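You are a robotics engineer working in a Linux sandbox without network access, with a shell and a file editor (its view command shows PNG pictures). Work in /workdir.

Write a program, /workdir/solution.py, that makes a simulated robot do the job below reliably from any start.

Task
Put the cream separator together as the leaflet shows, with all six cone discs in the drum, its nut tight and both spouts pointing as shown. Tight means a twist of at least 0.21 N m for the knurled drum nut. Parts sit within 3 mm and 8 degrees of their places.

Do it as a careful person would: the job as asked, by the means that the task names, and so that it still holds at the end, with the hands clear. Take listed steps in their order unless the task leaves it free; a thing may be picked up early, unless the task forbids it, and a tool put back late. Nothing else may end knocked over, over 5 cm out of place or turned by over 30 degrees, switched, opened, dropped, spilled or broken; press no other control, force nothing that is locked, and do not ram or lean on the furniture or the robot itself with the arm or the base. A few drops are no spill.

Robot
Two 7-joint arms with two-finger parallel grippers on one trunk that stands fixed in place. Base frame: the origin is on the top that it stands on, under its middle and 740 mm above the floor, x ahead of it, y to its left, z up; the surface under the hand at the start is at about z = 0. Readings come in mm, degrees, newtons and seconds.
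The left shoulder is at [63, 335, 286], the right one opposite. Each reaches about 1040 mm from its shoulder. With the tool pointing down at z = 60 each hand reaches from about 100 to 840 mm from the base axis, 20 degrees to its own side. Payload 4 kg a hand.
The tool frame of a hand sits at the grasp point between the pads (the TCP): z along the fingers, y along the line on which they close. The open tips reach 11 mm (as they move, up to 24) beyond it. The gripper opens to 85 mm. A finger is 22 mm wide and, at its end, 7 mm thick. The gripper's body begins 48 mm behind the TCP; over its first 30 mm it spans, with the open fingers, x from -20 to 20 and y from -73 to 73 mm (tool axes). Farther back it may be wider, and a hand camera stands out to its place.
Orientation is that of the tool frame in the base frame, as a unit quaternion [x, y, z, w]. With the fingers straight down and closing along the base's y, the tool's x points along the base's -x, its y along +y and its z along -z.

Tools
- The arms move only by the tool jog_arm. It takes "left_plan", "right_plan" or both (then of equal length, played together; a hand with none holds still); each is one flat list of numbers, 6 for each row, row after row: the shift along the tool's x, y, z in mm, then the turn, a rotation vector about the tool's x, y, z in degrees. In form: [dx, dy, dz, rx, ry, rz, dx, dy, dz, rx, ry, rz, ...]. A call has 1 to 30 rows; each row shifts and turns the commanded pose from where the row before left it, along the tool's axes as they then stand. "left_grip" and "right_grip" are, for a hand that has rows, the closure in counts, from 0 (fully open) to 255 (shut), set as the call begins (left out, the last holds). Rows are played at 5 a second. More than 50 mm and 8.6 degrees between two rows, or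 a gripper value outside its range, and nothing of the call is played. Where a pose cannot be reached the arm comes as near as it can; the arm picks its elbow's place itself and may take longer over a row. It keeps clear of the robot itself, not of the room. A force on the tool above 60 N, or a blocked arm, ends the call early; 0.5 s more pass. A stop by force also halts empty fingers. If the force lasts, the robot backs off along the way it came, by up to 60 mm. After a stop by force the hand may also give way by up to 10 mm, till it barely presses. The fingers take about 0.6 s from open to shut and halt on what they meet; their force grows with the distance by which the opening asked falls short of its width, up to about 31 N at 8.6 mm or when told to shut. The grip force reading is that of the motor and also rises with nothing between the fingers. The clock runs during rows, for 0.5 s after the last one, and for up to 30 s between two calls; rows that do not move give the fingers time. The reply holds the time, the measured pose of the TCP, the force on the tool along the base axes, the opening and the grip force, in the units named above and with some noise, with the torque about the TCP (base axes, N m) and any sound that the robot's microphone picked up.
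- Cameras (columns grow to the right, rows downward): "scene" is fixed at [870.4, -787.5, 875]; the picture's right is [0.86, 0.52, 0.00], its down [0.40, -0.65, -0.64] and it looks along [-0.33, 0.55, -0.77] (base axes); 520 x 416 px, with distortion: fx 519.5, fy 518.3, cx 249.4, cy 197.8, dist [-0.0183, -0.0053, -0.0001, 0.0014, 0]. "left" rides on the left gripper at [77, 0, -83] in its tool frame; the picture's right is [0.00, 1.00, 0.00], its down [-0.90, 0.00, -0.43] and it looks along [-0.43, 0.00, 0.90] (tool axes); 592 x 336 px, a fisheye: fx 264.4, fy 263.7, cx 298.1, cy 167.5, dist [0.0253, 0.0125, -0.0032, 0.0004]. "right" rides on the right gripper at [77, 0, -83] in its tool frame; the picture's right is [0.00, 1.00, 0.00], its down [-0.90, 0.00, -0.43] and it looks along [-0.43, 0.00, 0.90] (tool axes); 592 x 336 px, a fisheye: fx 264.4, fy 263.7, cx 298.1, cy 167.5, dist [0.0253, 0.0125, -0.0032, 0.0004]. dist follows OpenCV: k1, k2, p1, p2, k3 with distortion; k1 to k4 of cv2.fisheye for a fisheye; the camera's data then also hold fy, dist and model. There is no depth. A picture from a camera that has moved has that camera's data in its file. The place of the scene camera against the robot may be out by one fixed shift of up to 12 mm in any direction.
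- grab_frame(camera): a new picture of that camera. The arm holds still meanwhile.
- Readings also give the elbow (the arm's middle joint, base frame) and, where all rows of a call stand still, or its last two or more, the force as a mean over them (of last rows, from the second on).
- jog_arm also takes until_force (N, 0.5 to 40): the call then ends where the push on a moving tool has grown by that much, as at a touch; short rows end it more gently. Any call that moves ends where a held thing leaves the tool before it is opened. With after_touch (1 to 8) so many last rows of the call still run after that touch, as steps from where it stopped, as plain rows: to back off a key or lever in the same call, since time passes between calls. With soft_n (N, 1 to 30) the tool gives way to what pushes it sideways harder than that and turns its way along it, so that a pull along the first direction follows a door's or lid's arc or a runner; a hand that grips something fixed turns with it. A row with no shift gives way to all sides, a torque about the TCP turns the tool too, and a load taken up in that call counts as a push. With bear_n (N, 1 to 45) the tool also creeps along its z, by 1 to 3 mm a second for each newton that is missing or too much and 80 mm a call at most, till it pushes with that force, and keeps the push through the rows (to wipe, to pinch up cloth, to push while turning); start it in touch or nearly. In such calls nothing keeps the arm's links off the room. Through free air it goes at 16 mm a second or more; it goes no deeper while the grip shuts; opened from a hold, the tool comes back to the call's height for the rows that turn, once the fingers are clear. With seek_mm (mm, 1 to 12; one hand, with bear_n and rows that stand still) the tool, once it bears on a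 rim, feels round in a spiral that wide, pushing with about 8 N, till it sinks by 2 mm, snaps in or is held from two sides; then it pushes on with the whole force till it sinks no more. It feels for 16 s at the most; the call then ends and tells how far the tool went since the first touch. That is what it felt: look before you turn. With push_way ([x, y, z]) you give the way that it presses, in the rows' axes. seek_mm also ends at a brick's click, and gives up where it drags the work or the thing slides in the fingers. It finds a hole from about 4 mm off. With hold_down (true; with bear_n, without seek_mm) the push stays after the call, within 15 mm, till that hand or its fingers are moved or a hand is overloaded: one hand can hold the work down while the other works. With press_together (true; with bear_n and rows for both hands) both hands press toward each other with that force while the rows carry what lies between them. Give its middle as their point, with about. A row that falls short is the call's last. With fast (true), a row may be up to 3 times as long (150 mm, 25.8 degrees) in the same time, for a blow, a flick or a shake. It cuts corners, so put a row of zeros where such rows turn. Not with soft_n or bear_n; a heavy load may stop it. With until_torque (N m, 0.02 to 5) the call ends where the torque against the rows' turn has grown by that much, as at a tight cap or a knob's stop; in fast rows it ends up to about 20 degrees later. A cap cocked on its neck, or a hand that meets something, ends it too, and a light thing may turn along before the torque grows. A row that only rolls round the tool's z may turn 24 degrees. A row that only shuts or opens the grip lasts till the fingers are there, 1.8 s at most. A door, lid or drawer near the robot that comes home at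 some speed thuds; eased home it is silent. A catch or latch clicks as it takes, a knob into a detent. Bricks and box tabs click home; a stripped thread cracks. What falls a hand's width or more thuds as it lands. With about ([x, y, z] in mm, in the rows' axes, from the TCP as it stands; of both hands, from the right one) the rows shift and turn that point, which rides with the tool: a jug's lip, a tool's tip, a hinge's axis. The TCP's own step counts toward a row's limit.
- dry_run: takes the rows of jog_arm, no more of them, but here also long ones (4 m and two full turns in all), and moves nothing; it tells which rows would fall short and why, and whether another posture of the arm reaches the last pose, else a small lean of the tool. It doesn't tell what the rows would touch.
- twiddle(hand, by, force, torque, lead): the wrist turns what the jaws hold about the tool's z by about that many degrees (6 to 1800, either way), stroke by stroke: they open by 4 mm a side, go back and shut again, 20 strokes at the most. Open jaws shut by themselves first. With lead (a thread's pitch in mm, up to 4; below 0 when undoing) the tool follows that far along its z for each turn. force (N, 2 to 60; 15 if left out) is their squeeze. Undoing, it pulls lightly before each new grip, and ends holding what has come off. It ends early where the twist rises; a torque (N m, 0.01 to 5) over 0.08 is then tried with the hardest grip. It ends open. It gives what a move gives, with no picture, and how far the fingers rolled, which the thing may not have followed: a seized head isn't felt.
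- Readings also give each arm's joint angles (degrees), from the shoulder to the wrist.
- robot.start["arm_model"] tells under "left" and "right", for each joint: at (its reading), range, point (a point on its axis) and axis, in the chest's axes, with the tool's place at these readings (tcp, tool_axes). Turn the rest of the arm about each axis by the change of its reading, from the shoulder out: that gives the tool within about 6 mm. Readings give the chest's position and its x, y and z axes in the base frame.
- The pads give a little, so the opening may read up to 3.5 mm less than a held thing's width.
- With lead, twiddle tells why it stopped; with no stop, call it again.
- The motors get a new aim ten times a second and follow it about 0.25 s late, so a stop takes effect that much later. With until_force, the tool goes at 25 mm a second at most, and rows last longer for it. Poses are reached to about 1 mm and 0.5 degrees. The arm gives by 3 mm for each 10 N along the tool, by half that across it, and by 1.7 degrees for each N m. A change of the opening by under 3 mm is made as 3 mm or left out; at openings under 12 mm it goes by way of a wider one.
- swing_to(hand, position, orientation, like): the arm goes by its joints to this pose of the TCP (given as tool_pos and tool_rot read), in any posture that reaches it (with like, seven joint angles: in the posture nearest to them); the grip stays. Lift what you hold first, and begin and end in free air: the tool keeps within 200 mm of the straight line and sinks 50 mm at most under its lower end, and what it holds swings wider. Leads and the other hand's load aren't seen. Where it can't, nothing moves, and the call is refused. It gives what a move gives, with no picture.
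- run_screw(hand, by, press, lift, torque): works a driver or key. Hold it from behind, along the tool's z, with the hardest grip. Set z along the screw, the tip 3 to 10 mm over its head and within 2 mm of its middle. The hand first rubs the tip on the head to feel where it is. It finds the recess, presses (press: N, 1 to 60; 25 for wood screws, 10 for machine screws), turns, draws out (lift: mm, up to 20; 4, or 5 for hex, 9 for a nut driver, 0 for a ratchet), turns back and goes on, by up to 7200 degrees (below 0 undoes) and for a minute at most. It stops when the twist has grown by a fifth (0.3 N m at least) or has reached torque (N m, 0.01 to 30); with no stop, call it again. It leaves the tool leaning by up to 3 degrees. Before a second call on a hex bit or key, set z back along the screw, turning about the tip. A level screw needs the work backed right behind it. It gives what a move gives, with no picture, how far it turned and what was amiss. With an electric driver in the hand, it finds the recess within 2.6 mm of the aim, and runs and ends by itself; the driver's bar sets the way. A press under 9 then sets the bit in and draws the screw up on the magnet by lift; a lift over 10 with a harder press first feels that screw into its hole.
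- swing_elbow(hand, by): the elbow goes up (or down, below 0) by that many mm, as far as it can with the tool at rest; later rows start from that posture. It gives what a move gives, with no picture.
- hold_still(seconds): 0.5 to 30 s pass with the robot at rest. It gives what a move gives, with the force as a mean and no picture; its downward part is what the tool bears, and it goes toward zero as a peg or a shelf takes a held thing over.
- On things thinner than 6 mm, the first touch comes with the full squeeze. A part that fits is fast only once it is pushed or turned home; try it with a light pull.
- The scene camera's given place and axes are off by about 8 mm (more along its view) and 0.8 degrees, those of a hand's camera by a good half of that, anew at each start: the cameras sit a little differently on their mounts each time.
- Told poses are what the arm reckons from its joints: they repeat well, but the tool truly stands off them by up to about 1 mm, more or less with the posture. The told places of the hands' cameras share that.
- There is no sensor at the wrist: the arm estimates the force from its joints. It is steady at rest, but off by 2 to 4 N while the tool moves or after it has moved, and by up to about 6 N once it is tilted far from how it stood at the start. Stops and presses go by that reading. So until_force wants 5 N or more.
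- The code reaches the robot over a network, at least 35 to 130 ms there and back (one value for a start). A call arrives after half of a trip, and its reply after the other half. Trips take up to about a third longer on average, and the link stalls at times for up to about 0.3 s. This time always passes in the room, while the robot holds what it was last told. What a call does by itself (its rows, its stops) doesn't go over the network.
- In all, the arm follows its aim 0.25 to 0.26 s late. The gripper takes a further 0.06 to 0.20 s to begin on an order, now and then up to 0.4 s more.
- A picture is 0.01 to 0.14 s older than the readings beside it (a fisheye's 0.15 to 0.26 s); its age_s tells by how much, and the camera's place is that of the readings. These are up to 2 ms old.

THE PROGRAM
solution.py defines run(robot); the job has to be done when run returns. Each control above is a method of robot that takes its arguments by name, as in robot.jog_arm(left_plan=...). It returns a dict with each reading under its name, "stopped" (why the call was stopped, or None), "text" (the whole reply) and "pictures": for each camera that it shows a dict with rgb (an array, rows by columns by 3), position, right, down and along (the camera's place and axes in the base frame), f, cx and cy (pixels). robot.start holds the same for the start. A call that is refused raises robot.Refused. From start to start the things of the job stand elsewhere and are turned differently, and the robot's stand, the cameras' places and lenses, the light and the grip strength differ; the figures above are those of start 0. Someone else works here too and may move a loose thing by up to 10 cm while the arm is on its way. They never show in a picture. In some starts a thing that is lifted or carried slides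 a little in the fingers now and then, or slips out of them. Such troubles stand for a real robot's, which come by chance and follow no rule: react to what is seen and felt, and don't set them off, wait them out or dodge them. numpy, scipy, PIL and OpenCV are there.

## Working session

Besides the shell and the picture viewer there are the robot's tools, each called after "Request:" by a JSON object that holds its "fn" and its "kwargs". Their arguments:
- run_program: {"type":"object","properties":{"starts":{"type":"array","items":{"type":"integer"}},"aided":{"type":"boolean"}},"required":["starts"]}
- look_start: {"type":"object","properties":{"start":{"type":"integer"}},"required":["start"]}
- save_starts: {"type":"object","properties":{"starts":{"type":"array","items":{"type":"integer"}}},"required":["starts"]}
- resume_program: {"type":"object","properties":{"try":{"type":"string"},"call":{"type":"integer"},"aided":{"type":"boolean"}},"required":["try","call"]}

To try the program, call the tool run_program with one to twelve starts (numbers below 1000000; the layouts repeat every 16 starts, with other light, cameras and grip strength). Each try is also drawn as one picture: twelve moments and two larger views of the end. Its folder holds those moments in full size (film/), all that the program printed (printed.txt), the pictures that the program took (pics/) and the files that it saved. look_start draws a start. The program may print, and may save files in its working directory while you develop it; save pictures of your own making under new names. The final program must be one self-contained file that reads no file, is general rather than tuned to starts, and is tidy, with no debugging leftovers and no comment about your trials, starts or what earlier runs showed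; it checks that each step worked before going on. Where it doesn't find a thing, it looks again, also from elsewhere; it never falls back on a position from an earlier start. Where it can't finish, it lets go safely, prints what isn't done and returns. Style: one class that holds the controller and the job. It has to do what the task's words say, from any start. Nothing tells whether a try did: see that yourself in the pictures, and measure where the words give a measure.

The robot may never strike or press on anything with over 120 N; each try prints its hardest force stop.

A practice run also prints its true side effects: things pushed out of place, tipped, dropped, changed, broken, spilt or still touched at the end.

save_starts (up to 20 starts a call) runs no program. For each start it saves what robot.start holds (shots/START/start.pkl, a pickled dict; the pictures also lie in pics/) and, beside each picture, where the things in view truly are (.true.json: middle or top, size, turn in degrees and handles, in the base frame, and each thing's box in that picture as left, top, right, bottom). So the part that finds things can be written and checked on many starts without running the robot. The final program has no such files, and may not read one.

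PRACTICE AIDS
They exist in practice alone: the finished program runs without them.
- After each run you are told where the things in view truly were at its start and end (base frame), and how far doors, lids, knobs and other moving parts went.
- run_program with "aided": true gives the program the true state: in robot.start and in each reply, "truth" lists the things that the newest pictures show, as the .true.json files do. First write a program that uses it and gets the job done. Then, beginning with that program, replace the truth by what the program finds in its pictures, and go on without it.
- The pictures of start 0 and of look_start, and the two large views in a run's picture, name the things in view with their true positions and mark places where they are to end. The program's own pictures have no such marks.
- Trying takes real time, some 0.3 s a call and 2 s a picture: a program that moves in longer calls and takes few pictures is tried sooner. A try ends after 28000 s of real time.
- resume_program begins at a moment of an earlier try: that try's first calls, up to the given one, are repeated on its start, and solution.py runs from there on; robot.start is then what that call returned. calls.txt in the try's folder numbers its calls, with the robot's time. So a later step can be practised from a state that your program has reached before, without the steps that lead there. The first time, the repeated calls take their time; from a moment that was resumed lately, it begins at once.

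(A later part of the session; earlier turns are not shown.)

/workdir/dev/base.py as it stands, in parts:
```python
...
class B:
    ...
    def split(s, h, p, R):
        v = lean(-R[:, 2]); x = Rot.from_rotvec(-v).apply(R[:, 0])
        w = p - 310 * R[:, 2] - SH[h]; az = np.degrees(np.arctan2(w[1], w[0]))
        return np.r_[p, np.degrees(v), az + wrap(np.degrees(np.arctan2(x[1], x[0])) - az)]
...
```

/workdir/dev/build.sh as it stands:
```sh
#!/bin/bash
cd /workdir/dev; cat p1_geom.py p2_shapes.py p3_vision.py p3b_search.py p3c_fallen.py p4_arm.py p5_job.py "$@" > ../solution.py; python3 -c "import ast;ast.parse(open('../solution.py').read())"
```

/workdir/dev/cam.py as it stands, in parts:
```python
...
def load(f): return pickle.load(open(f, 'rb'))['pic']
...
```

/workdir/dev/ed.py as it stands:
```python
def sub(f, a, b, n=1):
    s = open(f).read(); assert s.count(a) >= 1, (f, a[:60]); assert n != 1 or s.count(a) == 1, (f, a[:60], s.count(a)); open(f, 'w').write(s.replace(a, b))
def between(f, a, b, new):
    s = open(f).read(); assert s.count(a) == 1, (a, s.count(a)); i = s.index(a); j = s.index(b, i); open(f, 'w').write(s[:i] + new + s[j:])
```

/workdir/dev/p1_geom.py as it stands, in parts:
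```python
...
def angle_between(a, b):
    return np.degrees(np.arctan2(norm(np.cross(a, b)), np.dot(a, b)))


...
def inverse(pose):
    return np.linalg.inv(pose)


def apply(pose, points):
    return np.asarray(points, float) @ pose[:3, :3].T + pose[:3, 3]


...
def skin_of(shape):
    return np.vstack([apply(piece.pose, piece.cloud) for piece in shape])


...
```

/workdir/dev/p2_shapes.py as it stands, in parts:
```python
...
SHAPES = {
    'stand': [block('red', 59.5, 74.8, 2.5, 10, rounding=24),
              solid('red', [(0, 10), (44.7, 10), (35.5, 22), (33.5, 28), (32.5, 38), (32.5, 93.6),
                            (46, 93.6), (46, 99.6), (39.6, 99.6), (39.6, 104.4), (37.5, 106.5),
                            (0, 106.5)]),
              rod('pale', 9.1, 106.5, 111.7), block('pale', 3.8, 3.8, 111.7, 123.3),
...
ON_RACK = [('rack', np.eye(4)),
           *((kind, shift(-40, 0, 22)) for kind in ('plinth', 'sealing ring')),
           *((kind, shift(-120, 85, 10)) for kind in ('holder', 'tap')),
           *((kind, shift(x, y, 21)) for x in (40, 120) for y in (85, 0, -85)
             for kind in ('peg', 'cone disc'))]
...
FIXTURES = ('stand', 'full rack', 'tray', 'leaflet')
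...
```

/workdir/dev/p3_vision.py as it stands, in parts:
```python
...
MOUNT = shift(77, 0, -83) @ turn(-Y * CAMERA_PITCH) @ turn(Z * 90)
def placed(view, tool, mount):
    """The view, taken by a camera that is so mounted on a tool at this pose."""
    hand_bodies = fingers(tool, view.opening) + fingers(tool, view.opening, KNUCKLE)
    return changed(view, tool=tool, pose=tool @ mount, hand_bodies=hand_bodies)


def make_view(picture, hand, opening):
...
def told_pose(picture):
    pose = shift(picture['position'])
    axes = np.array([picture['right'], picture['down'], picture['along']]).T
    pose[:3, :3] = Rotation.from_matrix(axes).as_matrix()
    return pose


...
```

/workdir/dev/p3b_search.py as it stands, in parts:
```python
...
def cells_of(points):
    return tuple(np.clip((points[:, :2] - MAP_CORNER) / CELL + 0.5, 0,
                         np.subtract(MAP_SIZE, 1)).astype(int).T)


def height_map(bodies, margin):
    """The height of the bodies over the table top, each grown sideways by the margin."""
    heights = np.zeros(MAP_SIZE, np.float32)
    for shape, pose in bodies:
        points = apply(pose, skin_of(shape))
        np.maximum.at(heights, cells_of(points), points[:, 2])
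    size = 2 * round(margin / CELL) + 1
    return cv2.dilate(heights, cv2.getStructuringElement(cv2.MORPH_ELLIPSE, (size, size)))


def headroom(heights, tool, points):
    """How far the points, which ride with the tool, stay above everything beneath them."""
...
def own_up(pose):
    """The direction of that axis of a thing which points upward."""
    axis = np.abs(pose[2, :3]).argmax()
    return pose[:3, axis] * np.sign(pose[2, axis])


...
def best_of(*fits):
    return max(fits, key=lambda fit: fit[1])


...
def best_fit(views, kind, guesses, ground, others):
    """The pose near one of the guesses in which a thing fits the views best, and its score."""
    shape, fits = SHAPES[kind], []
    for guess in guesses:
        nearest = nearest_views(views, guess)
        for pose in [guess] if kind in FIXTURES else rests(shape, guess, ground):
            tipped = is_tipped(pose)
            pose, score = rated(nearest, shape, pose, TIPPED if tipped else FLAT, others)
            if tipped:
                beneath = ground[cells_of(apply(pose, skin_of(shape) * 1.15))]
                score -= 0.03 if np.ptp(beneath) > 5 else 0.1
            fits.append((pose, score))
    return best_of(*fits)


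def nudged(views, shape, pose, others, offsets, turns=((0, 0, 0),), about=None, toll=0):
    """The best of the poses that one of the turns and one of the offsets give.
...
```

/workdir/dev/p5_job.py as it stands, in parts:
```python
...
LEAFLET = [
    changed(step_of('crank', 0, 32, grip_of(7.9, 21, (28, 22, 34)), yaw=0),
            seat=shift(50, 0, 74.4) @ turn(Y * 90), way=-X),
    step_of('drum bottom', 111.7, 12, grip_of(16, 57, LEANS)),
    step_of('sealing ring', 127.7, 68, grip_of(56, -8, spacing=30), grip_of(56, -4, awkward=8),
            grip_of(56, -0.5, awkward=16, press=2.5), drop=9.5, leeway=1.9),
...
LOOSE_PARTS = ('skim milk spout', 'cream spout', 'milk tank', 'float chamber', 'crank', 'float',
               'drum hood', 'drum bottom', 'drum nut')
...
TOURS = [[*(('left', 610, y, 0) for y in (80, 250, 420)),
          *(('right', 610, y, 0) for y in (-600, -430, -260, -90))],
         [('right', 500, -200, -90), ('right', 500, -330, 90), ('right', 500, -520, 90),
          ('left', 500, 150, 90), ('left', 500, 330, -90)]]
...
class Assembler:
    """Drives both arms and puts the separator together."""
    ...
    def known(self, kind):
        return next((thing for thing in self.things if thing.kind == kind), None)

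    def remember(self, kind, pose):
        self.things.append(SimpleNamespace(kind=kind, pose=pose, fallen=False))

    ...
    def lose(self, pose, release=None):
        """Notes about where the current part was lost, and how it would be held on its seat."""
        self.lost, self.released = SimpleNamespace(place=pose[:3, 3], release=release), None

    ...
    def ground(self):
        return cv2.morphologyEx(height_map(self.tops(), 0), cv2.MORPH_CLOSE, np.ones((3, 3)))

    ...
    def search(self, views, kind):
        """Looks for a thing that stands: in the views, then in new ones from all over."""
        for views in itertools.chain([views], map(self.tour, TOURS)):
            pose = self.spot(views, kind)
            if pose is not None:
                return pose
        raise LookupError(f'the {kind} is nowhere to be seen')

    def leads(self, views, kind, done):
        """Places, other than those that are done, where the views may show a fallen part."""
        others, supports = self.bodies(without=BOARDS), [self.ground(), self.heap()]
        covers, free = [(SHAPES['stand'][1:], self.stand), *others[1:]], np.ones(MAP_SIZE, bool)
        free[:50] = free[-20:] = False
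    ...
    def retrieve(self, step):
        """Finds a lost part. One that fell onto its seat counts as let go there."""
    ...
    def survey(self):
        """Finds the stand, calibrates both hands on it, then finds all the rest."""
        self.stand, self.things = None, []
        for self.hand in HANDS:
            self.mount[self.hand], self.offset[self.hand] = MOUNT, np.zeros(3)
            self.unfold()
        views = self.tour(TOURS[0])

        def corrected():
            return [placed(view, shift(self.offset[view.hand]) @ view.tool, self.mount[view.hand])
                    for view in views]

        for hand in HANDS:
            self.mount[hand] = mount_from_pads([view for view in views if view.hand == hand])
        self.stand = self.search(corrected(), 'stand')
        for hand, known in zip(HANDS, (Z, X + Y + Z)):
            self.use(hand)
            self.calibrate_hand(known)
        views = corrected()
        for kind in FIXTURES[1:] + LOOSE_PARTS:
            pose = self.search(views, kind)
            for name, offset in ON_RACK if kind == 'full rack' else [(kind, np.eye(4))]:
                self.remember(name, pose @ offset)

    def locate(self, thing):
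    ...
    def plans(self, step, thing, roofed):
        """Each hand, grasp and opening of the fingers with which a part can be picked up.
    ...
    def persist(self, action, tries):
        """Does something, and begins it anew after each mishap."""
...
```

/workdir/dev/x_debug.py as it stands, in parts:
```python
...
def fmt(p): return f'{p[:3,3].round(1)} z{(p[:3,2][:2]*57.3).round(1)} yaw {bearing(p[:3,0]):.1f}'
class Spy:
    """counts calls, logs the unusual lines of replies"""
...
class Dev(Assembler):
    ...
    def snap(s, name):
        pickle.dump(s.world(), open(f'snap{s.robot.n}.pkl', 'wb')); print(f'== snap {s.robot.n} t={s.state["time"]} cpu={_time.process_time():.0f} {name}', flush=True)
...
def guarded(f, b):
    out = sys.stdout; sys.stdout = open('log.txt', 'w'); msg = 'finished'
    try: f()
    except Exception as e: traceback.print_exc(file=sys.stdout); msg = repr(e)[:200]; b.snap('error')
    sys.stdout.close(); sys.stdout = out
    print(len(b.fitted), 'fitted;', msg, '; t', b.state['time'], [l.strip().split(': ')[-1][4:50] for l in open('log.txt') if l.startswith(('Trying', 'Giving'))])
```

```bash
cd /workdir/dev; grep -v "^  fit" ../runs/077_start297/log.txt | head -12 | cut -c1-200; grep "fit crank\|fit tray" ../runs/077_start297/log.txt ../runs/077_start306/log.txt| head; cat > replay.py <<'E'
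"""replay.py RUN: the survey of a clean run from its saved pictures"""
import sys, glob, json, pickle, os
from PIL import Image
exec(''.join(open('/workdir/dev/'+f).read() for f in ('p1_geom.py','p2_shapes.py','p3_vision.py','p3b_search.py','p3c_fallen.py','p4_arm.py','p5_job.py','x_debug.py')))
class Replay(Assembler):
    def __init__(s, run):
        s.files=[f for f in sorted(glob.glob(f'/workdir/runs/{run}/pics/*.png')) if not os.path.basename(f).startswith('000')]
        class R: start=pickle.load(open('/workdir/shots/4/start.pkl','rb')); Refused=KeyError
        super().__init__(R); s.state=dict(s.state)
    def unfold(s): pass
    def park(s): pass
    def use(s,h): s.hand=h
    def travel(s,*a,**k): pass
    def look(s):
        f=s.files.pop(0); assert s.hand in f,(f,s.hand); P=json.load(open(f[:-3]+'json')); P['rgb']=np.array(Image.open(f).convert('RGB'))
        tool=told_pose(P)@inverse(MOUNT); s.state[s.hand+'_tool_pos']=tool[:3,3].copy(); s.state[s.hand+'_tool_rot']=Rotation.from_matrix(tool[:3,:3]).as_quat()
        tool[:3,3]+=s.offset[s.hand]
        return placed(make_view(P,s.hand,85.3),tool,s.mount[s.hand])
if __name__=='__main__':
    b=Replay(sys.argv[1]); b.survey(); print(b.offset)
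    for t in b.things:
        if t.kind in('crank','tray','cream spout'): print(t.kind,fmt(t.pose),apply(t.pose,skin_of(SHAPES[t.kind]))[:,2].min().round(2),apply(t.pose,skin_of(SHAPES[t.kind]))[:,2].max().round(2))
    print(len(list(b.plans(LEAFLET[0],b.known('crank'),False))),'plans')
    pickle.dump({k:v for k,v in vars(b).items() if k!='robot'},open(f'/tmp/{sys.argv[1]}.pkl','wb'))
E
export OMP_NUM_THREADS=1 OPENBLAS_NUM_THREADS=1; (python3 replay.py 076_start297 > /tmp/a0 2>&1 & python3 replay.py 076_start306 > /tmp/a1 2>&1; wait); grep -v "fit \(drum\|float\|milk\)" /tmp/a0 /tmp/a1 | cut -c1-170
```

```text
  unfold r pos [445.3, -488.4, 374.7] open 85.2 0.1 q [17, 18, 57, 79, -15, 90, -141] elb -12 n 0
  unfolded r pos [470.2, -450.1, 300.1] open 85.2 0.0 q [-3, 17, 17, 87, -5, 76, 21] elb -2 n 1
  unfold l pos [540.7, -50.6, 309.5] open 85.2 0.2 q [34, 46, -12, 36, 8, 97, 138] elb -1 n 1
  unfolded l pos [469.9, 450.0, 300.0] open 85.2 0.0 q [-32, 18, -21, 86, 7, 75, 9] elb -4 n 2
  cal right 0.68 offset [ 0.   -0.   -0.71] [ 2.18 -1.23 -8.37] [-0.53  0.12  0.08] [ 517.6 -184.7    0. ] z[-0. -0.] yaw 96.3 []
  cal left 0.56 offset [ 0.26  0.63 -0.95] [-0.59 -2.47 -8.2 ] [-0.19  0.35  0.17] [ 517.6 -184.7    0. ] z[-0. -0.] yaw 95.6 []
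== snap 29 t=61.1 cpu=40 survey
-- 0 crank
  plan left merit 52.6 wide 26 grip 7.9/21 lean 90 [464.2  46.1  42.2] z[-26.9  -0.1] yaw 0.2
  moved 3.8  loc p0032_l_crank []
  push short -0.1 off [-0.9 -0.2 -0.1] F [-2.7, -2.8, 0.3] n 34
  shut 8.0
../runs/077_start297/log.txt:  fit tray 0.60 [562.8 151.6  -0.3] z[-0.  0.] yaw -0.0
../runs/077_start297/log.txt:  fit crank 0.72 [485.9  25.2  20.3] z[-0.2 57.3] yaw -179.8
../runs/077_start297/log.txt:  fit crank 0.91 [487.6  27.4  20.3] z[ 0.5 57.3] yaw 179.5
../runs/077_start306/log.txt:  fit tray 0.59 [534.7 128.7  -0.2] z[-0. -0.] yaw -9.8
../runs/077_start306/log.txt:  fit crank 0.72 [439.6  17.8  20.4] z[10.  56.4] yaw 169.9
../runs/077_start306/log.txt:  fit crank 0.93 [440.8  17.3  20.5] z[ 9.7 56.5] yaw 170.2
/tmp/a0:  fit stand 0.66 [ 519.9 -185.3    0.1] z[-0.  0.] yaw 96.0
/tmp/a0:  fit full rack 0.72 [ 543.2 -422.6   -0.1] z[ 0. -0.] yaw -3.2
/tmp/a0:  fit tray 0.58 [564.3 152.5  -0.5] z[-0.  0.] yaw -0.2
/tmp/a0:  fit leaflet 0.70 [ 337.1 -437.5   -0. ] z[ 0. -0.] yaw -0.2
/tmp/a0:  fit skim milk spout 0.79 [669.7 111.7  10. ] z[ 0. -0.] yaw -90.2
/tmp/a0:  fit cream spout 0.64 [558.5  74.    0. ] z[-0. -0.] yaw 88.8
/tmp/a0:  fit crank 0.70 [483.5  27.4  10.8] z[ 0.5 57.3] yaw 179.5
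/tmp/a0:{'right': array([ 0.  , -0.  , -0.92]), 'left': array([-0.8 ,  2.57, -1.04])}
/tmp/a0:tray [564.3 152.5  -0.5] z[-0.  0.] yaw -0.2 -0.52 9.52
/tmp/a0:cream spout [558.5  74.    0. ] z[-0. -0.] yaw 88.8 0.02 41.62
/tmp/a0:crank [483.5  27.4  10.8] z[ 0.5 57.3] yaw 179.5 0.06 21.46
/tmp/a0:0 plans
/tmp/a1:  fit stand 0.63 [ 524.4 -187.6    0. ] z[-0. -0.] yaw 91.9
/tmp/a1:  fit full rack 0.71 [ 545.1 -421.4   -0.2] z[0. 0.] yaw 0.2
/tmp/a1:  fit tray 0.54 [535.8 129.4  -0.3] z[-0. -0.] yaw -9.9
/tmp/a1:  fit leaflet 0.70 [ 363.8 -413.4   -0. ] z[0. 0.] yaw -0.3
/tmp/a1:  fit skim milk spout 0.71 [633.4  71.    9.6] z[ 0. -0.] yaw -99.7
/tmp/a1:  fit cream spout 0.64 [522.9  49.3   9.5] z[-0. -0.] yaw 81.2
/tmp/a1:  fit crank 0.73 [434.5  18.6  10.8] z[ 9.7 56.5] yaw 170.2
/tmp/a1:{'right': array([ 0.  , -0.  , -0.18]), 'left': array([ 0.97,  0.02, -0.08])}
/tmp/a1:tray [535.8 129.4  -0.3] z[-0. -0.] yaw -9.9 -0.36 9.68
/tmp/a1:cream spout [522.9  49.3   9.5] z[-0. -0.] yaw 81.2 9.51 51.11
/tmp/a1:crank [434.5  18.6  10.8] z[ 9.7 56.5] yaw 170.2 0.06 21.46
/tmp/a1:0 plans
```

```bash
cd /workdir/dev; cat > t93.py <<'E'
exec(open('/workdir/dev/t90.py').read().split("if __name__")[0])
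n=0; out=[]
for run in sorted(os.path.dirname(f) for f in glob.glob('/workdir/runs/0[5-7]*/p0004_l_survey.pkl')):
    snaps=sorted(glob.glob(run+'/snap*.pkl'),key=lambda f:int(re.search(r'snap(\d+)',f)[1]))
    w=pickle.load(open(snaps[0],'rb'))
    if len(w['things'])<20 or 'offset' not in w: continue
    b=Assembler.__new__(Assembler); vars(b).update(w); b.fitted=[]; g=b.ground(); n+=1
    for t in b.things:
        if t.kind in LOOSE_PARTS:
            P=apply(t.pose,skin_of(SHAPES[t.kind])); d=P[:,2]-g[cells_of(P)]; f=np.mean(d<-3)
            if f>0.01 or d.min()>3: print(os.path.basename(run),t.kind,f'sunk {f:.2f} min {d.min():.1f} tilt {angle_between(own_up(t.pose),Z):.0f}')
print(n)
E
export OMP_NUM_THREADS=1; python3 t93.py
```

```text
055_start167 drum hood sunk 0.00 min 9.9 tilt 0
060_start207 float sunk 0.00 min 10.0 tilt 0
065_start234 skim milk spout sunk 0.00 min 10.0 tilt 0
065_start234 cream spout sunk 0.00 min 10.0 tilt 0
065_start234 milk tank sunk 0.00 min 9.9 tilt 0
065_start234 float chamber sunk 0.00 min 10.0 tilt 0
065_start234 crank sunk 0.00 min 10.0 tilt 0
068_start252 drum nut sunk 0.00 min 10.0 tilt 0
069_start263 drum hood sunk 0.00 min 9.9 tilt 0
077_start297 cream spout sunk 0.11 min -9.7 tilt 0
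145
```

```bash
cd /workdir/dev; sed "s#open('/workdir/dev/'+f)#open(('/workdir/dev/old/c20b/' if f[0]=='p' else '/workdir/dev/')+f)#; s#/tmp/{sys#/tmp/old_{sys#" replay.py > /tmp/replay_old.py; ls old/c20b
export OMP_NUM_THREADS=1 OPENBLAS_NUM_THREADS=1; (python3 /tmp/replay_old.py 076_start297 > /tmp/a0 2>&1 & python3 /tmp/replay_old.py 076_start306 > /tmp/a1 2>&1; wait); grep -v "fit \(drum\|float\|milk\|leaf\)" /tmp/a0 /tmp/a1 | cut -c1-170
```

```text
p1_geom.py
p2_shapes.py
p3_vision.py
p3b_search.py
p3c_fallen.py
p4_arm.py
p5_job.py
pc.py
prof.py
pt.py
pv.py
/tmp/a0:  fit stand 0.66 [ 519.9 -185.3    0.1] z[-0.  0.] yaw 96.0
/tmp/a0:  fit full rack 0.72 [ 543.2 -422.6   -0.1] z[ 0. -0.] yaw -3.2
/tmp/a0:  fit tray 0.58 [564.3 152.5  -0.5] z[-0.  0.] yaw -0.2
/tmp/a0:  fit tray 0.33 [582.1 313.1  -0. ] z[-0.  0.] yaw 0.2
/tmp/a0:  fit tray 0.51 [582.4 152.7  -0.1] z[-0.  0.] yaw 0.2
/tmp/a0:  fit tray 0.37 [ 544.8 -453.2   -0. ] z[-0. -0.] yaw -3.4
/tmp/a0:  fit tray 0.38 [ 581.2 -159.4   -0.1] z[0. 0.] yaw 0.6
/tmp/a0:  fit tray 0.33 [564.3 206.9  -0.2] z[-0. -0.] yaw -0.0
/tmp/a0:  fit tray 0.30 [565.  313.2  -0.1] z[-0. -0.] yaw 0.2
/tmp/a0:  fit tray 0.29 [564.1 125.6  -0.2] z[-0.  0.] yaw -0.2
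/tmp/a0:  fit skim milk spout 0.79 [669.7 111.7  10. ] z[ 0. -0.] yaw -90.2
/tmp/a0:  fit cream spout 0.64 [558.5  74.    0. ] z[-0. -0.] yaw 88.8
/tmp/a0:  fit crank 0.70 [483.5  27.4  10.8] z[ 0.5 57.3] yaw 179.5
/tmp/a0:{'right': array([ 0.  , -0.  , -0.92]), 'left': array([-0.8 ,  2.57, -1.04])}
/tmp/a0:tray [564.3 152.5  -0.5] z[-0.  0.] yaw -0.2 -0.52 9.52
/tmp/a0:cream spout [558.5  74.    0. ] z[-0. -0.] yaw 88.8 0.02 41.62
/tmp/a0:crank [483.5  27.4  10.8] z[ 0.5 57.3] yaw 179.5 0.06 21.46
/tmp/a0:0 plans
/tmp/a1:  fit stand 0.63 [ 524.4 -187.6    0. ] z[-0. -0.] yaw 91.9
/tmp/a1:  fit full rack 0.71 [ 545.1 -421.4   -0.2] z[0. 0.] yaw 0.2
/tmp/a1:  fit tray 0.54 [535.8 129.4  -0.3] z[-0. -0.] yaw -9.9
/tmp/a1:  fit tray 0.49 [ 538.1 -452.1    0.2] z[0. 0.] yaw -0.0
/tmp/a1:  fit tray 0.34 [580.5 312.3  -0. ] z[-0.  0.] yaw -0.3
/tmp/a1:  fit tray 0.45 [ 581.9 -140.8    0. ] z[ 0. -0.] yaw 0.3
/tmp/a1:  fit tray 0.42 [ 581.6 -452.    -0. ] z[0. 0.] yaw 0.2
/tmp/a1:  fit tray 0.46 [ 538.8 -390.7    0.2] z[0. 0.] yaw 0.4
/tmp/a1:  fit tray 0.39 [ 582.3 -390.5   -0. ] z[-0.  0.] yaw 0.3
/tmp/a1:  fit tray 0.33 [563.1 124.7  -0.2] z[-0. -0.] yaw -9.7
/tmp/a1:  fit skim milk spout 0.71 [633.4  71.    9.6] z[ 0. -0.] yaw -99.7
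/tmp/a1:  fit cream spout 0.64 [522.9  49.3   9.5] z[-0. -0.] yaw 81.2
/tmp/a1:  fit crank 0.73 [434.5  18.6  10.8] z[ 9.7 56.5] yaw 170.2
/tmp/a1:{'right': array([ 0.  , -0.  , -0.18]), 'left': array([ 0.97,  0.02, -0.08])}
/tmp/a1:tray [535.8 129.4  -0.3] z[-0. -0.] yaw -9.9 -0.36 9.68
/tmp/a1:cream spout [522.9  49.3   9.5] z[-0. -0.] yaw 81.2 9.51 51.11
/tmp/a1:crank [434.5  18.6  10.8] z[ 9.7 56.5] yaw 170.2 0.06 21.46
/tmp/a1:0 plans
```

```bash
cd /workdir/dev; python3 - <<'E'
from ed import sub
sub('p3b_search.py', '''            fits.append((pose, score))
    return best_of(*fits)


def nudged''', '''            points = apply(pose, skin_of(shape))
            sunk = np.mean(points[:, 2] < ground[cells_of(points)] - 3)
            fits.append((pose, score - sunk))
    return best_of(*fits)


def nudged''')
E
sed -n '/^def best_fit/,/return best_of/p' p3b_search.py
export OMP_NUM_THREADS=1 OPENBLAS_NUM_THREADS=1; (python3 replay.py 076_start297 > /tmp/a0 2>&1 & python3 replay.py 076_start306 > /tmp/a1 2>&1; wait); cat /tmp/a0 /tmp/a1 | cut -c1-170
```

```text
def best_fit(views, kind, guesses, ground, others):
    """The pose near one of the guesses in which a thing fits the views best, and its score."""
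    shape, fits = SHAPES[kind], []
    for guess in guesses:
        nearest = nearest_views(views, guess)
        for pose in [guess] if kind in FIXTURES else rests(shape, guess, ground):
            tipped = is_tipped(pose)
            pose, score = rated(nearest, shape, pose, TIPPED if tipped else FLAT, others)
            if tipped:
                beneath = ground[cells_of(apply(pose, skin_of(shape) * 1.15))]
                score -= 0.03 if np.ptp(beneath) > 5 else 0.1
            points = apply(pose, skin_of(shape))
            sunk = np.mean(points[:, 2] < ground[cells_of(points)] - 3)
            fits.append((pose, score - sunk))
    return best_of(*fits)
  fit stand 0.66 [ 519.9 -185.3    0.1] z[-0.  0.] yaw 96.0
  fit full rack 0.72 [ 543.2 -422.6   -0.1] z[ 0. -0.] yaw -3.2
  fit tray 0.58 [564.3 152.5  -0.5] z[-0.  0.] yaw -0.2
  fit leaflet 0.70 [ 337.1 -437.5   -0. ] z[ 0. -0.] yaw -0.2
  fit skim milk spout 0.79 [669.7 111.7  10. ] z[ 0. -0.] yaw -90.2
  fit cream spout 0.63 [564.5  72.1   9.5] z[-0.  0.] yaw 88.7
  fit milk tank 0.89 [560.1 327.8   5.2] z[0.2 8.6] yaw 89.9
  fit float chamber 0.65 [707.6 334.    5.4] z[0.5 7.5] yaw -44.5
  fit crank 0.68 [490.7  27.5  20.6] z[-0.3 57.3] yaw -179.7
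  fit float 0.85 [ 416.7 -528.1   10. ] z[-0. -0.] yaw 0.0
  fit drum hood 0.74 [ 508.1 -335.6   10. ] z[-0.  0.] yaw -0.0
  fit drum bottom 0.68 [ 496.7 -504.9   10. ] z[0. 0.] yaw -0.0
  fit drum nut 0.63 [ 342.2 -689.2    0. ] z[-0. -0.] yaw 135.0
{'right': array([ 0.  , -0.  , -0.92]), 'left': array([-0.8 ,  2.57, -1.04])}
tray [564.3 152.5  -0.5] z[-0.  0.] yaw -0.2 -0.52 9.52
cream spout [564.5  72.1   9.5] z[-0.  0.] yaw 88.7 9.51 51.11
crank [490.7  27.5  20.6] z[-0.3 57.3] yaw -179.7 9.9 31.3
8 plans
  fit stand 0.63 [ 524.4 -187.6    0. ] z[-0. -0.] yaw 91.9
  fit full rack 0.71 [ 545.1 -421.4   -0.2] z[0. 0.] yaw 0.2
  fit tray 0.54 [535.8 129.4  -0.3] z[-0. -0.] yaw -9.9
  fit leaflet 0.70 [ 363.8 -413.4   -0. ] z[0. 0.] yaw -0.3
  fit skim milk spout 0.71 [633.4  71.    9.6] z[ 0. -0.] yaw -99.7
  fit cream spout 0.64 [522.9  49.3   9.5] z[-0. -0.] yaw 81.2
  fit milk tank 0.84 [482.6 272.1   9.6] z[ 0. -0.] yaw -0.0
  fit float chamber 0.68 [698.9 280.    6.5] z[2.2 6.7] yaw 90.0
  fit crank 0.66 [440.5  17.7  20.2] z[10.7 56.3] yaw 169.3
  fit float 0.78 [ 588.6 -604.5   -0. ] z[-0.  0.] yaw 45.0
  fit drum hood 0.57 [ 421.6 -447.7   10. ] z[-0.  0.] yaw 0.0
  fit drum hood 0.25 [ 590.6 -267.6    7.6] z[-11.8 -14. ] yaw -134.4
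  fit drum hood 0.57 [ 421.6 -447.7   10. ] z[-0.  0.] yaw 0.0
  fit drum hood 0.17 [714.6 434.6  -0. ] z[-0. -0.] yaw -90.0
  fit drum hood 0.24 [ 504.6 -556.2    9.8] z[0. 0.] yaw 45.0
  fit drum hood 0.57 [ 421.6 -447.6   10. ] z[-0.  0.] yaw -0.0
  fit drum hood 0.17 [714.4 434.9  -0. ] z[-0. -0.] yaw -135.0
  fit drum hood 0.20 [686.8 206.2   9.7] z[-0.  0.] yaw -135.0
  fit drum bottom 0.41 [ 496.3 -549.5    8.4] z[  0.5 -29.9] yaw -89.7
  fit drum bottom 0.38 [ 496.  -549.7    8. ] z[  0.  -30.3] yaw -90.0
  fit drum bottom 0.15 [711.5 431.9  -0. ] z[ 0. -0.] yaw -135.0
  fit drum bottom 0.24 [ 564.8 -290.8    5. ] z[14.4 12.6] yaw 44.3
  fit drum bottom 0.22 [706.8 237.9   9.7] z[-0. -0.] yaw -135.0
  fit drum bottom 0.15 [672.5 433.9  -0. ] z[0. 0.] yaw -45.0
  fit drum bottom 0.28 [ 695.7 -517.3    9.8] z[-0.  0.] yaw 0.0
  fit drum bottom 0.18 [691.  437.1  -0. ] z[-0. -0.] yaw -135.0
  fit drum bottom 0.49 [ 496.3 -549.3    8.2] z[  0.3 -29. ] yaw -89.8
  fit drum nut 0.72 [ 564.5 -279.2   -0. ] z[0. 0.] yaw 0.0
{'right': array([ 0.  , -0.  , -0.18]), 'left': array([ 0.97,  0.02, -0.08])}
tray [535.8 129.4  -0.3] z[-0. -0.] yaw -9.9 -0.36 9.68
cream spout [522.9  49.3   9.5] z[-0. -0.] yaw 81.2 9.51 51.11
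crank [440.5  17.7  20.2] z[10.7 56.3] yaw 169.3 9.54 30.94
8 plans
```

```bash
cd /workdir/dev; export OMP_NUM_THREADS=1 OPENBLAS_NUM_THREADS=1; python3 /tmp/replay_old.py 076_start306 2>&1 | grep "drum bottom"; grep -h "fit drum bottom" ../runs/077_start306/log.txt ../runs/072_start274/log.txt ../runs/068_start258/log.txt | awk '$4>0.33' | cut -c1-100
```

```text
  fit drum bottom 0.41 [ 496.3 -549.5    8.4] z[  0.5 -29.9] yaw -89.7
  fit drum bottom 0.38 [ 496.  -549.7    8. ] z[  0.  -30.3] yaw -90.0
  fit drum bottom 0.15 [711.5 431.9  -0. ] z[ 0. -0.] yaw -135.0
  fit drum bottom 0.26 [ 564.8 -290.8    5. ] z[14.4 12.6] yaw 44.3
  fit drum bottom 0.25 [719.2 240.    5.5] z[-14.1 -15.5] yaw -134.5
  fit drum bottom 0.15 [672.5 433.9  -0. ] z[0. 0.] yaw -45.0
  fit drum bottom 0.31 [ 695.3 -515.4   -0. ] z[-0.  0.] yaw 0.0
  fit drum bottom 0.18 [691.  437.1  -0. ] z[-0. -0.] yaw -135.0
  fit drum bottom 0.49 [ 496.3 -549.3    8.2] z[  0.3 -29. ] yaw -89.8
  fit drum bottom 0.39 [ 495.3 -548.6    8.4] z[  0.5 -29.9] yaw -89.7
  fit drum bottom 0.50 [ 495.8 -548.4    8.2] z[ -0.  -29.6] yaw -90.0
  fit drum bottom 0.44 [ 495.8 -547.5    8.1] z[  0.  -29.9] yaw -90.0
  fit drum bottom 0.54 [ 496.  -548.4    7.8] z[ -0.3 -29.5] yaw -90.2
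  fit drum bottom 0.57 [ 495.5 -548.7    7.6] z[  0.2 -29.3] yaw -89.9
  fit drum bottom 0.54 [ 495.4 -548.6    8.2] z[  0.5 -29.6] yaw -89.7
  fit drum bottom 0.64 [ 496.2 -548.5    8.4] z[  0.3 -28.9] yaw -89.8
  fit drum bottom 0.61 [ 496.1 -548.5    8. ] z[  0.4 -29.2] yaw -89.7
```

```bash
cd /workdir/dev; python3 - <<'E'
from ed import sub
sub('p5_job.py', '''        """Looks for a thing that stands: in the views, then in new ones from all over."""
        for views in itertools.chain([views], map(self.tour, TOURS)):
            pose = self.spot(views, kind)
            if pose is not None:
                return pose
        raise LookupError(f'the {kind} is nowhere to be seen')
''', '''        """Looks for a thing that stands: in the views, then in new ones from all over."""
        for views in itertools.chain([views], map(self.tour, TOURS)):
            pose = self.spot(views, kind)
            if pose is not None:
                return pose
        if kind in FIXTURES:
            raise LookupError(f'the {kind} is nowhere to be seen')
        return None
''')
sub('p5_job.py', '''            for name, offset in ON_RACK if kind == 'full rack' else [(kind, np.eye(4))]:
                self.remember(name, pose @ offset)
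''', '''            if pose is not None:
                for name, offset in ON_RACK if kind == 'full rack' else [(kind, np.eye(4))]:
                    self.remember(name, pose @ offset)
        for step in LEAFLET:
            if not self.known(step.kind):
                self.lose(self.stand)
                self.retrieve(step)
''')
sub('p5_job.py', '''        self.stand, self.things = None, []
        for self.hand''', '''        self.stand, self.things, self.lost = None, [], None
        for self.hand''')
E
cat > e27.py <<'E'
MISS = []
_spot = Assembler.spot
def spot(s, views, kind):
    if kind in ('drum bottom',) or (kind == 'crank' and s.stand[1, 3] > -120): return None
    return _spot(s, views, kind)
Assembler.spot = spot
def run(robot):
    b = Dev(Spy(robot))
    def go():
        b.persist(b.survey, 4)
        for step in LEAFLET[:2]: b.persist(functools.partial(b.fit, step), 14)
    guarded(go, b)
E
./build.sh x_debug.py e27.py
```

```text
(no output)
```

Request:
{"fn": "run_program", "kwargs": {"starts": [306,293]}}

```text
start 306: the program ran to its end; ended at 509 s after 175 calls; force stops 0; side effects: none; picture: runs/078_start306/film.png
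truly, at the start (base frame, mm): separator stand middle [520.0, -175.0, 62.0], turned 90.0 degrees; crank middle [421.0, 56.0, 21.0], turned 80.0 degrees; drum bottom middle [496.0, -570.0, 44.0], turned -130.0 degrees; sealing ring middle [505.0, -420.0, 24.0], turned 90.0 degrees; cone disc middle [665.0, -505.0, 29.0], turned 90.0 degrees; cone disc middle [665.0, -420.0, 29.0], turned 90.0 degrees; cone disc middle [665.0, -335.0, 29.0], turned 90.0 degrees; cone disc middle [585.0, -505.0, 29.0], turned 90.0 degrees; cone disc middle [585.0, -420.0, 29.0], turned 90.0 degrees; cone disc middle [585.0, -335.0, 29.0], turned 90.0 degrees; drum hood middle [422.0, -446.0, 35.0], turned 23.0 degrees; skim milk spout middle [632.0, 48.0, 44.0], turned 30.0 degrees; cream spout middle [529.0, 72.0, 31.0], turned 130.0 degrees; float chamber middle [700.0, 283.0, 27.0], turned 91.0 degrees; float middle [588.0, -604.0, 14.0], turned 74.0 degrees; milk tank middle [483.0, 271.0, 53.0], turned 172.0 degrees
truly, at the end (base frame, mm): separator stand middle [520.0, -175.0, 62.0], turned 90.0 degrees; crank middle [520.0, -102.0, 47.0], turned 90.0 degrees; drum bottom middle [520.0, -186.0, 154.0], turned -87.0 degrees; sealing ring middle [505.0, -420.0, 24.0], turned 90.0 degrees; cone disc middle [665.0, -505.0, 29.0], turned 90.0 degrees; cone disc middle [665.0, -420.0, 29.0], turned 90.0 degrees; cone disc middle [665.0, -335.0, 29.0], turned 90.0 degrees; cone disc middle [585.0, -505.0, 29.0], turned 90.0 degrees; cone disc middle [585.0, -420.0, 29.0], turned 90.0 degrees; cone disc middle [585.0, -335.0, 29.0], turned 90.0 degrees; drum hood middle [422.0, -446.0, 35.0], turned 23.0 degrees; skim milk spout middle [632.0, 48.0, 44.0], turned 30.0 degrees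; cream spout middle [529.0, 72.0, 31.0], turned 130.0 degrees; float chamber middle [700.0, 283.0, 27.0], turned 91.0 degrees; float middle [588.0, -604.0, 14.0], turned 74.0 degrees; milk tank middle [483.0, 271.0, 53.0], turned 172.0 degrees
2 fitted; finished ; t 509.1 []

start 293: the program ran to its end; ended at 506 s after 197 calls; force stops 0; side effects: none; picture: runs/078_start293/film.png
truly, at the start (base frame, mm): separator stand middle [509.0, -79.0, 62.0], turned 93.0 degrees; crank middle [431.0, 137.0, 21.0], turned 92.0 degrees; drum bottom middle [401.0, -429.0, 52.0], turned 8.0 degrees; sealing ring middle [505.0, -320.0, 24.0], turned 90.0 degrees; cone disc middle [665.0, -405.0, 29.0], turned 90.0 degrees; cone disc middle [665.0, -320.0, 29.0], turned 90.0 degrees; cone disc middle [665.0, -235.0, 29.0], turned 90.0 degrees; cone disc middle [585.0, -405.0, 29.0], turned 90.0 degrees; cone disc middle [585.0, -320.0, 29.0], turned 90.0 degrees; cone disc middle [585.0, -235.0, 29.0], turned 90.0 degrees; drum hood middle [690.0, -108.0, 25.0], turned 127.0 degrees; skim milk spout middle [638.0, 173.0, 44.0], turned 42.0 degrees; cream spout middle [533.0, 175.0, 31.0], turned 142.0 degrees; float chamber middle [632.0, 433.0, 26.0], turned 9.0 degrees; float middle [498.0, -436.0, 24.0], turned 54.0 degrees; milk tank middle [491.0, 398.0, 51.0], turned 5.0 degrees
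truly, at the end (base frame, mm): separator stand middle [509.0, -79.0, 62.0], turned 93.0 degrees; crank middle [505.0, -6.0, 47.0], turned 93.0 degrees; drum bottom middle [510.0, -90.0, 154.0], turned 2.0 degrees; sealing ring middle [505.0, -320.0, 24.0], turned 90.0 degrees; cone disc middle [665.0, -405.0, 29.0], turned 90.0 degrees; cone disc middle [665.0, -320.0, 29.0], turned 90.0 degrees; cone disc middle [665.0, -235.0, 29.0], turned 90.0 degrees; cone disc middle [585.0, -405.0, 29.0], turned 90.0 degrees; cone disc middle [585.0, -320.0, 29.0], turned 90.0 degrees; cone disc middle [585.0, -235.0, 29.0], turned 90.0 degrees; drum hood middle [690.0, -108.0, 25.0], turned 127.0 degrees; skim milk spout middle [638.0, 173.0, 44.0], turned 42.0 degrees; cream spout middle [533.0, 175.0, 31.0], turned 142.0 degrees; float chamber middle [632.0, 433.0, 26.0], turned 9.0 degrees; float middle [498.0, -436.0, 24.0], turned 54.0 degrees; milk tank middle [491.0, 398.0, 51.0], turned 5.0 degrees
2 fitted; finished ; t 505.7 []
```

```bash
cd /workdir/dev; ./build.sh; awk 'length>100' ../solution.py; wc -l ../solution.py; mkdir -p old/c22; cp p*.py old/c22/; cp ../solution.py old/c22/solution_clean.py; python -m pyflakes ../solution.py 2>&1 | head; diff old/c21/solution_clean.py ../solution.py
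```

```text
2567 ../solution.py
python3.13: No module named pyflakes
778c778,780
<             fits.append((pose, score))
---
>             points = apply(pose, skin_of(shape))
>             sunk = np.mean(points[:, 2] < ground[cells_of(points)] - 3)
>             fits.append((pose, score - sunk))
1642c1644,1646
<         raise LookupError(f'the {kind} is nowhere to be seen')
---
>         if kind in FIXTURES:
>             raise LookupError(f'the {kind} is nowhere to be seen')
>         return None
1738c1742
<         self.stand, self.things = None, []
---
>         self.stand, self.things, self.lost = None, [], None
1757,1758c1761,1767
<             for name, offset in ON_RACK if kind == 'full rack' else [(kind, np.eye(4))]:
<                 self.remember(name, pose @ offset)
---
>             if pose is not None:
>                 for name, offset in ON_RACK if kind == 'full rack' else [(kind, np.eye(4))]:
>                     self.remember(name, pose @ offset)
>         for step in LEAFLET:
>             if not self.known(step.kind):
>                 self.lose(self.stand)
>                 self.retrieve(step)
```

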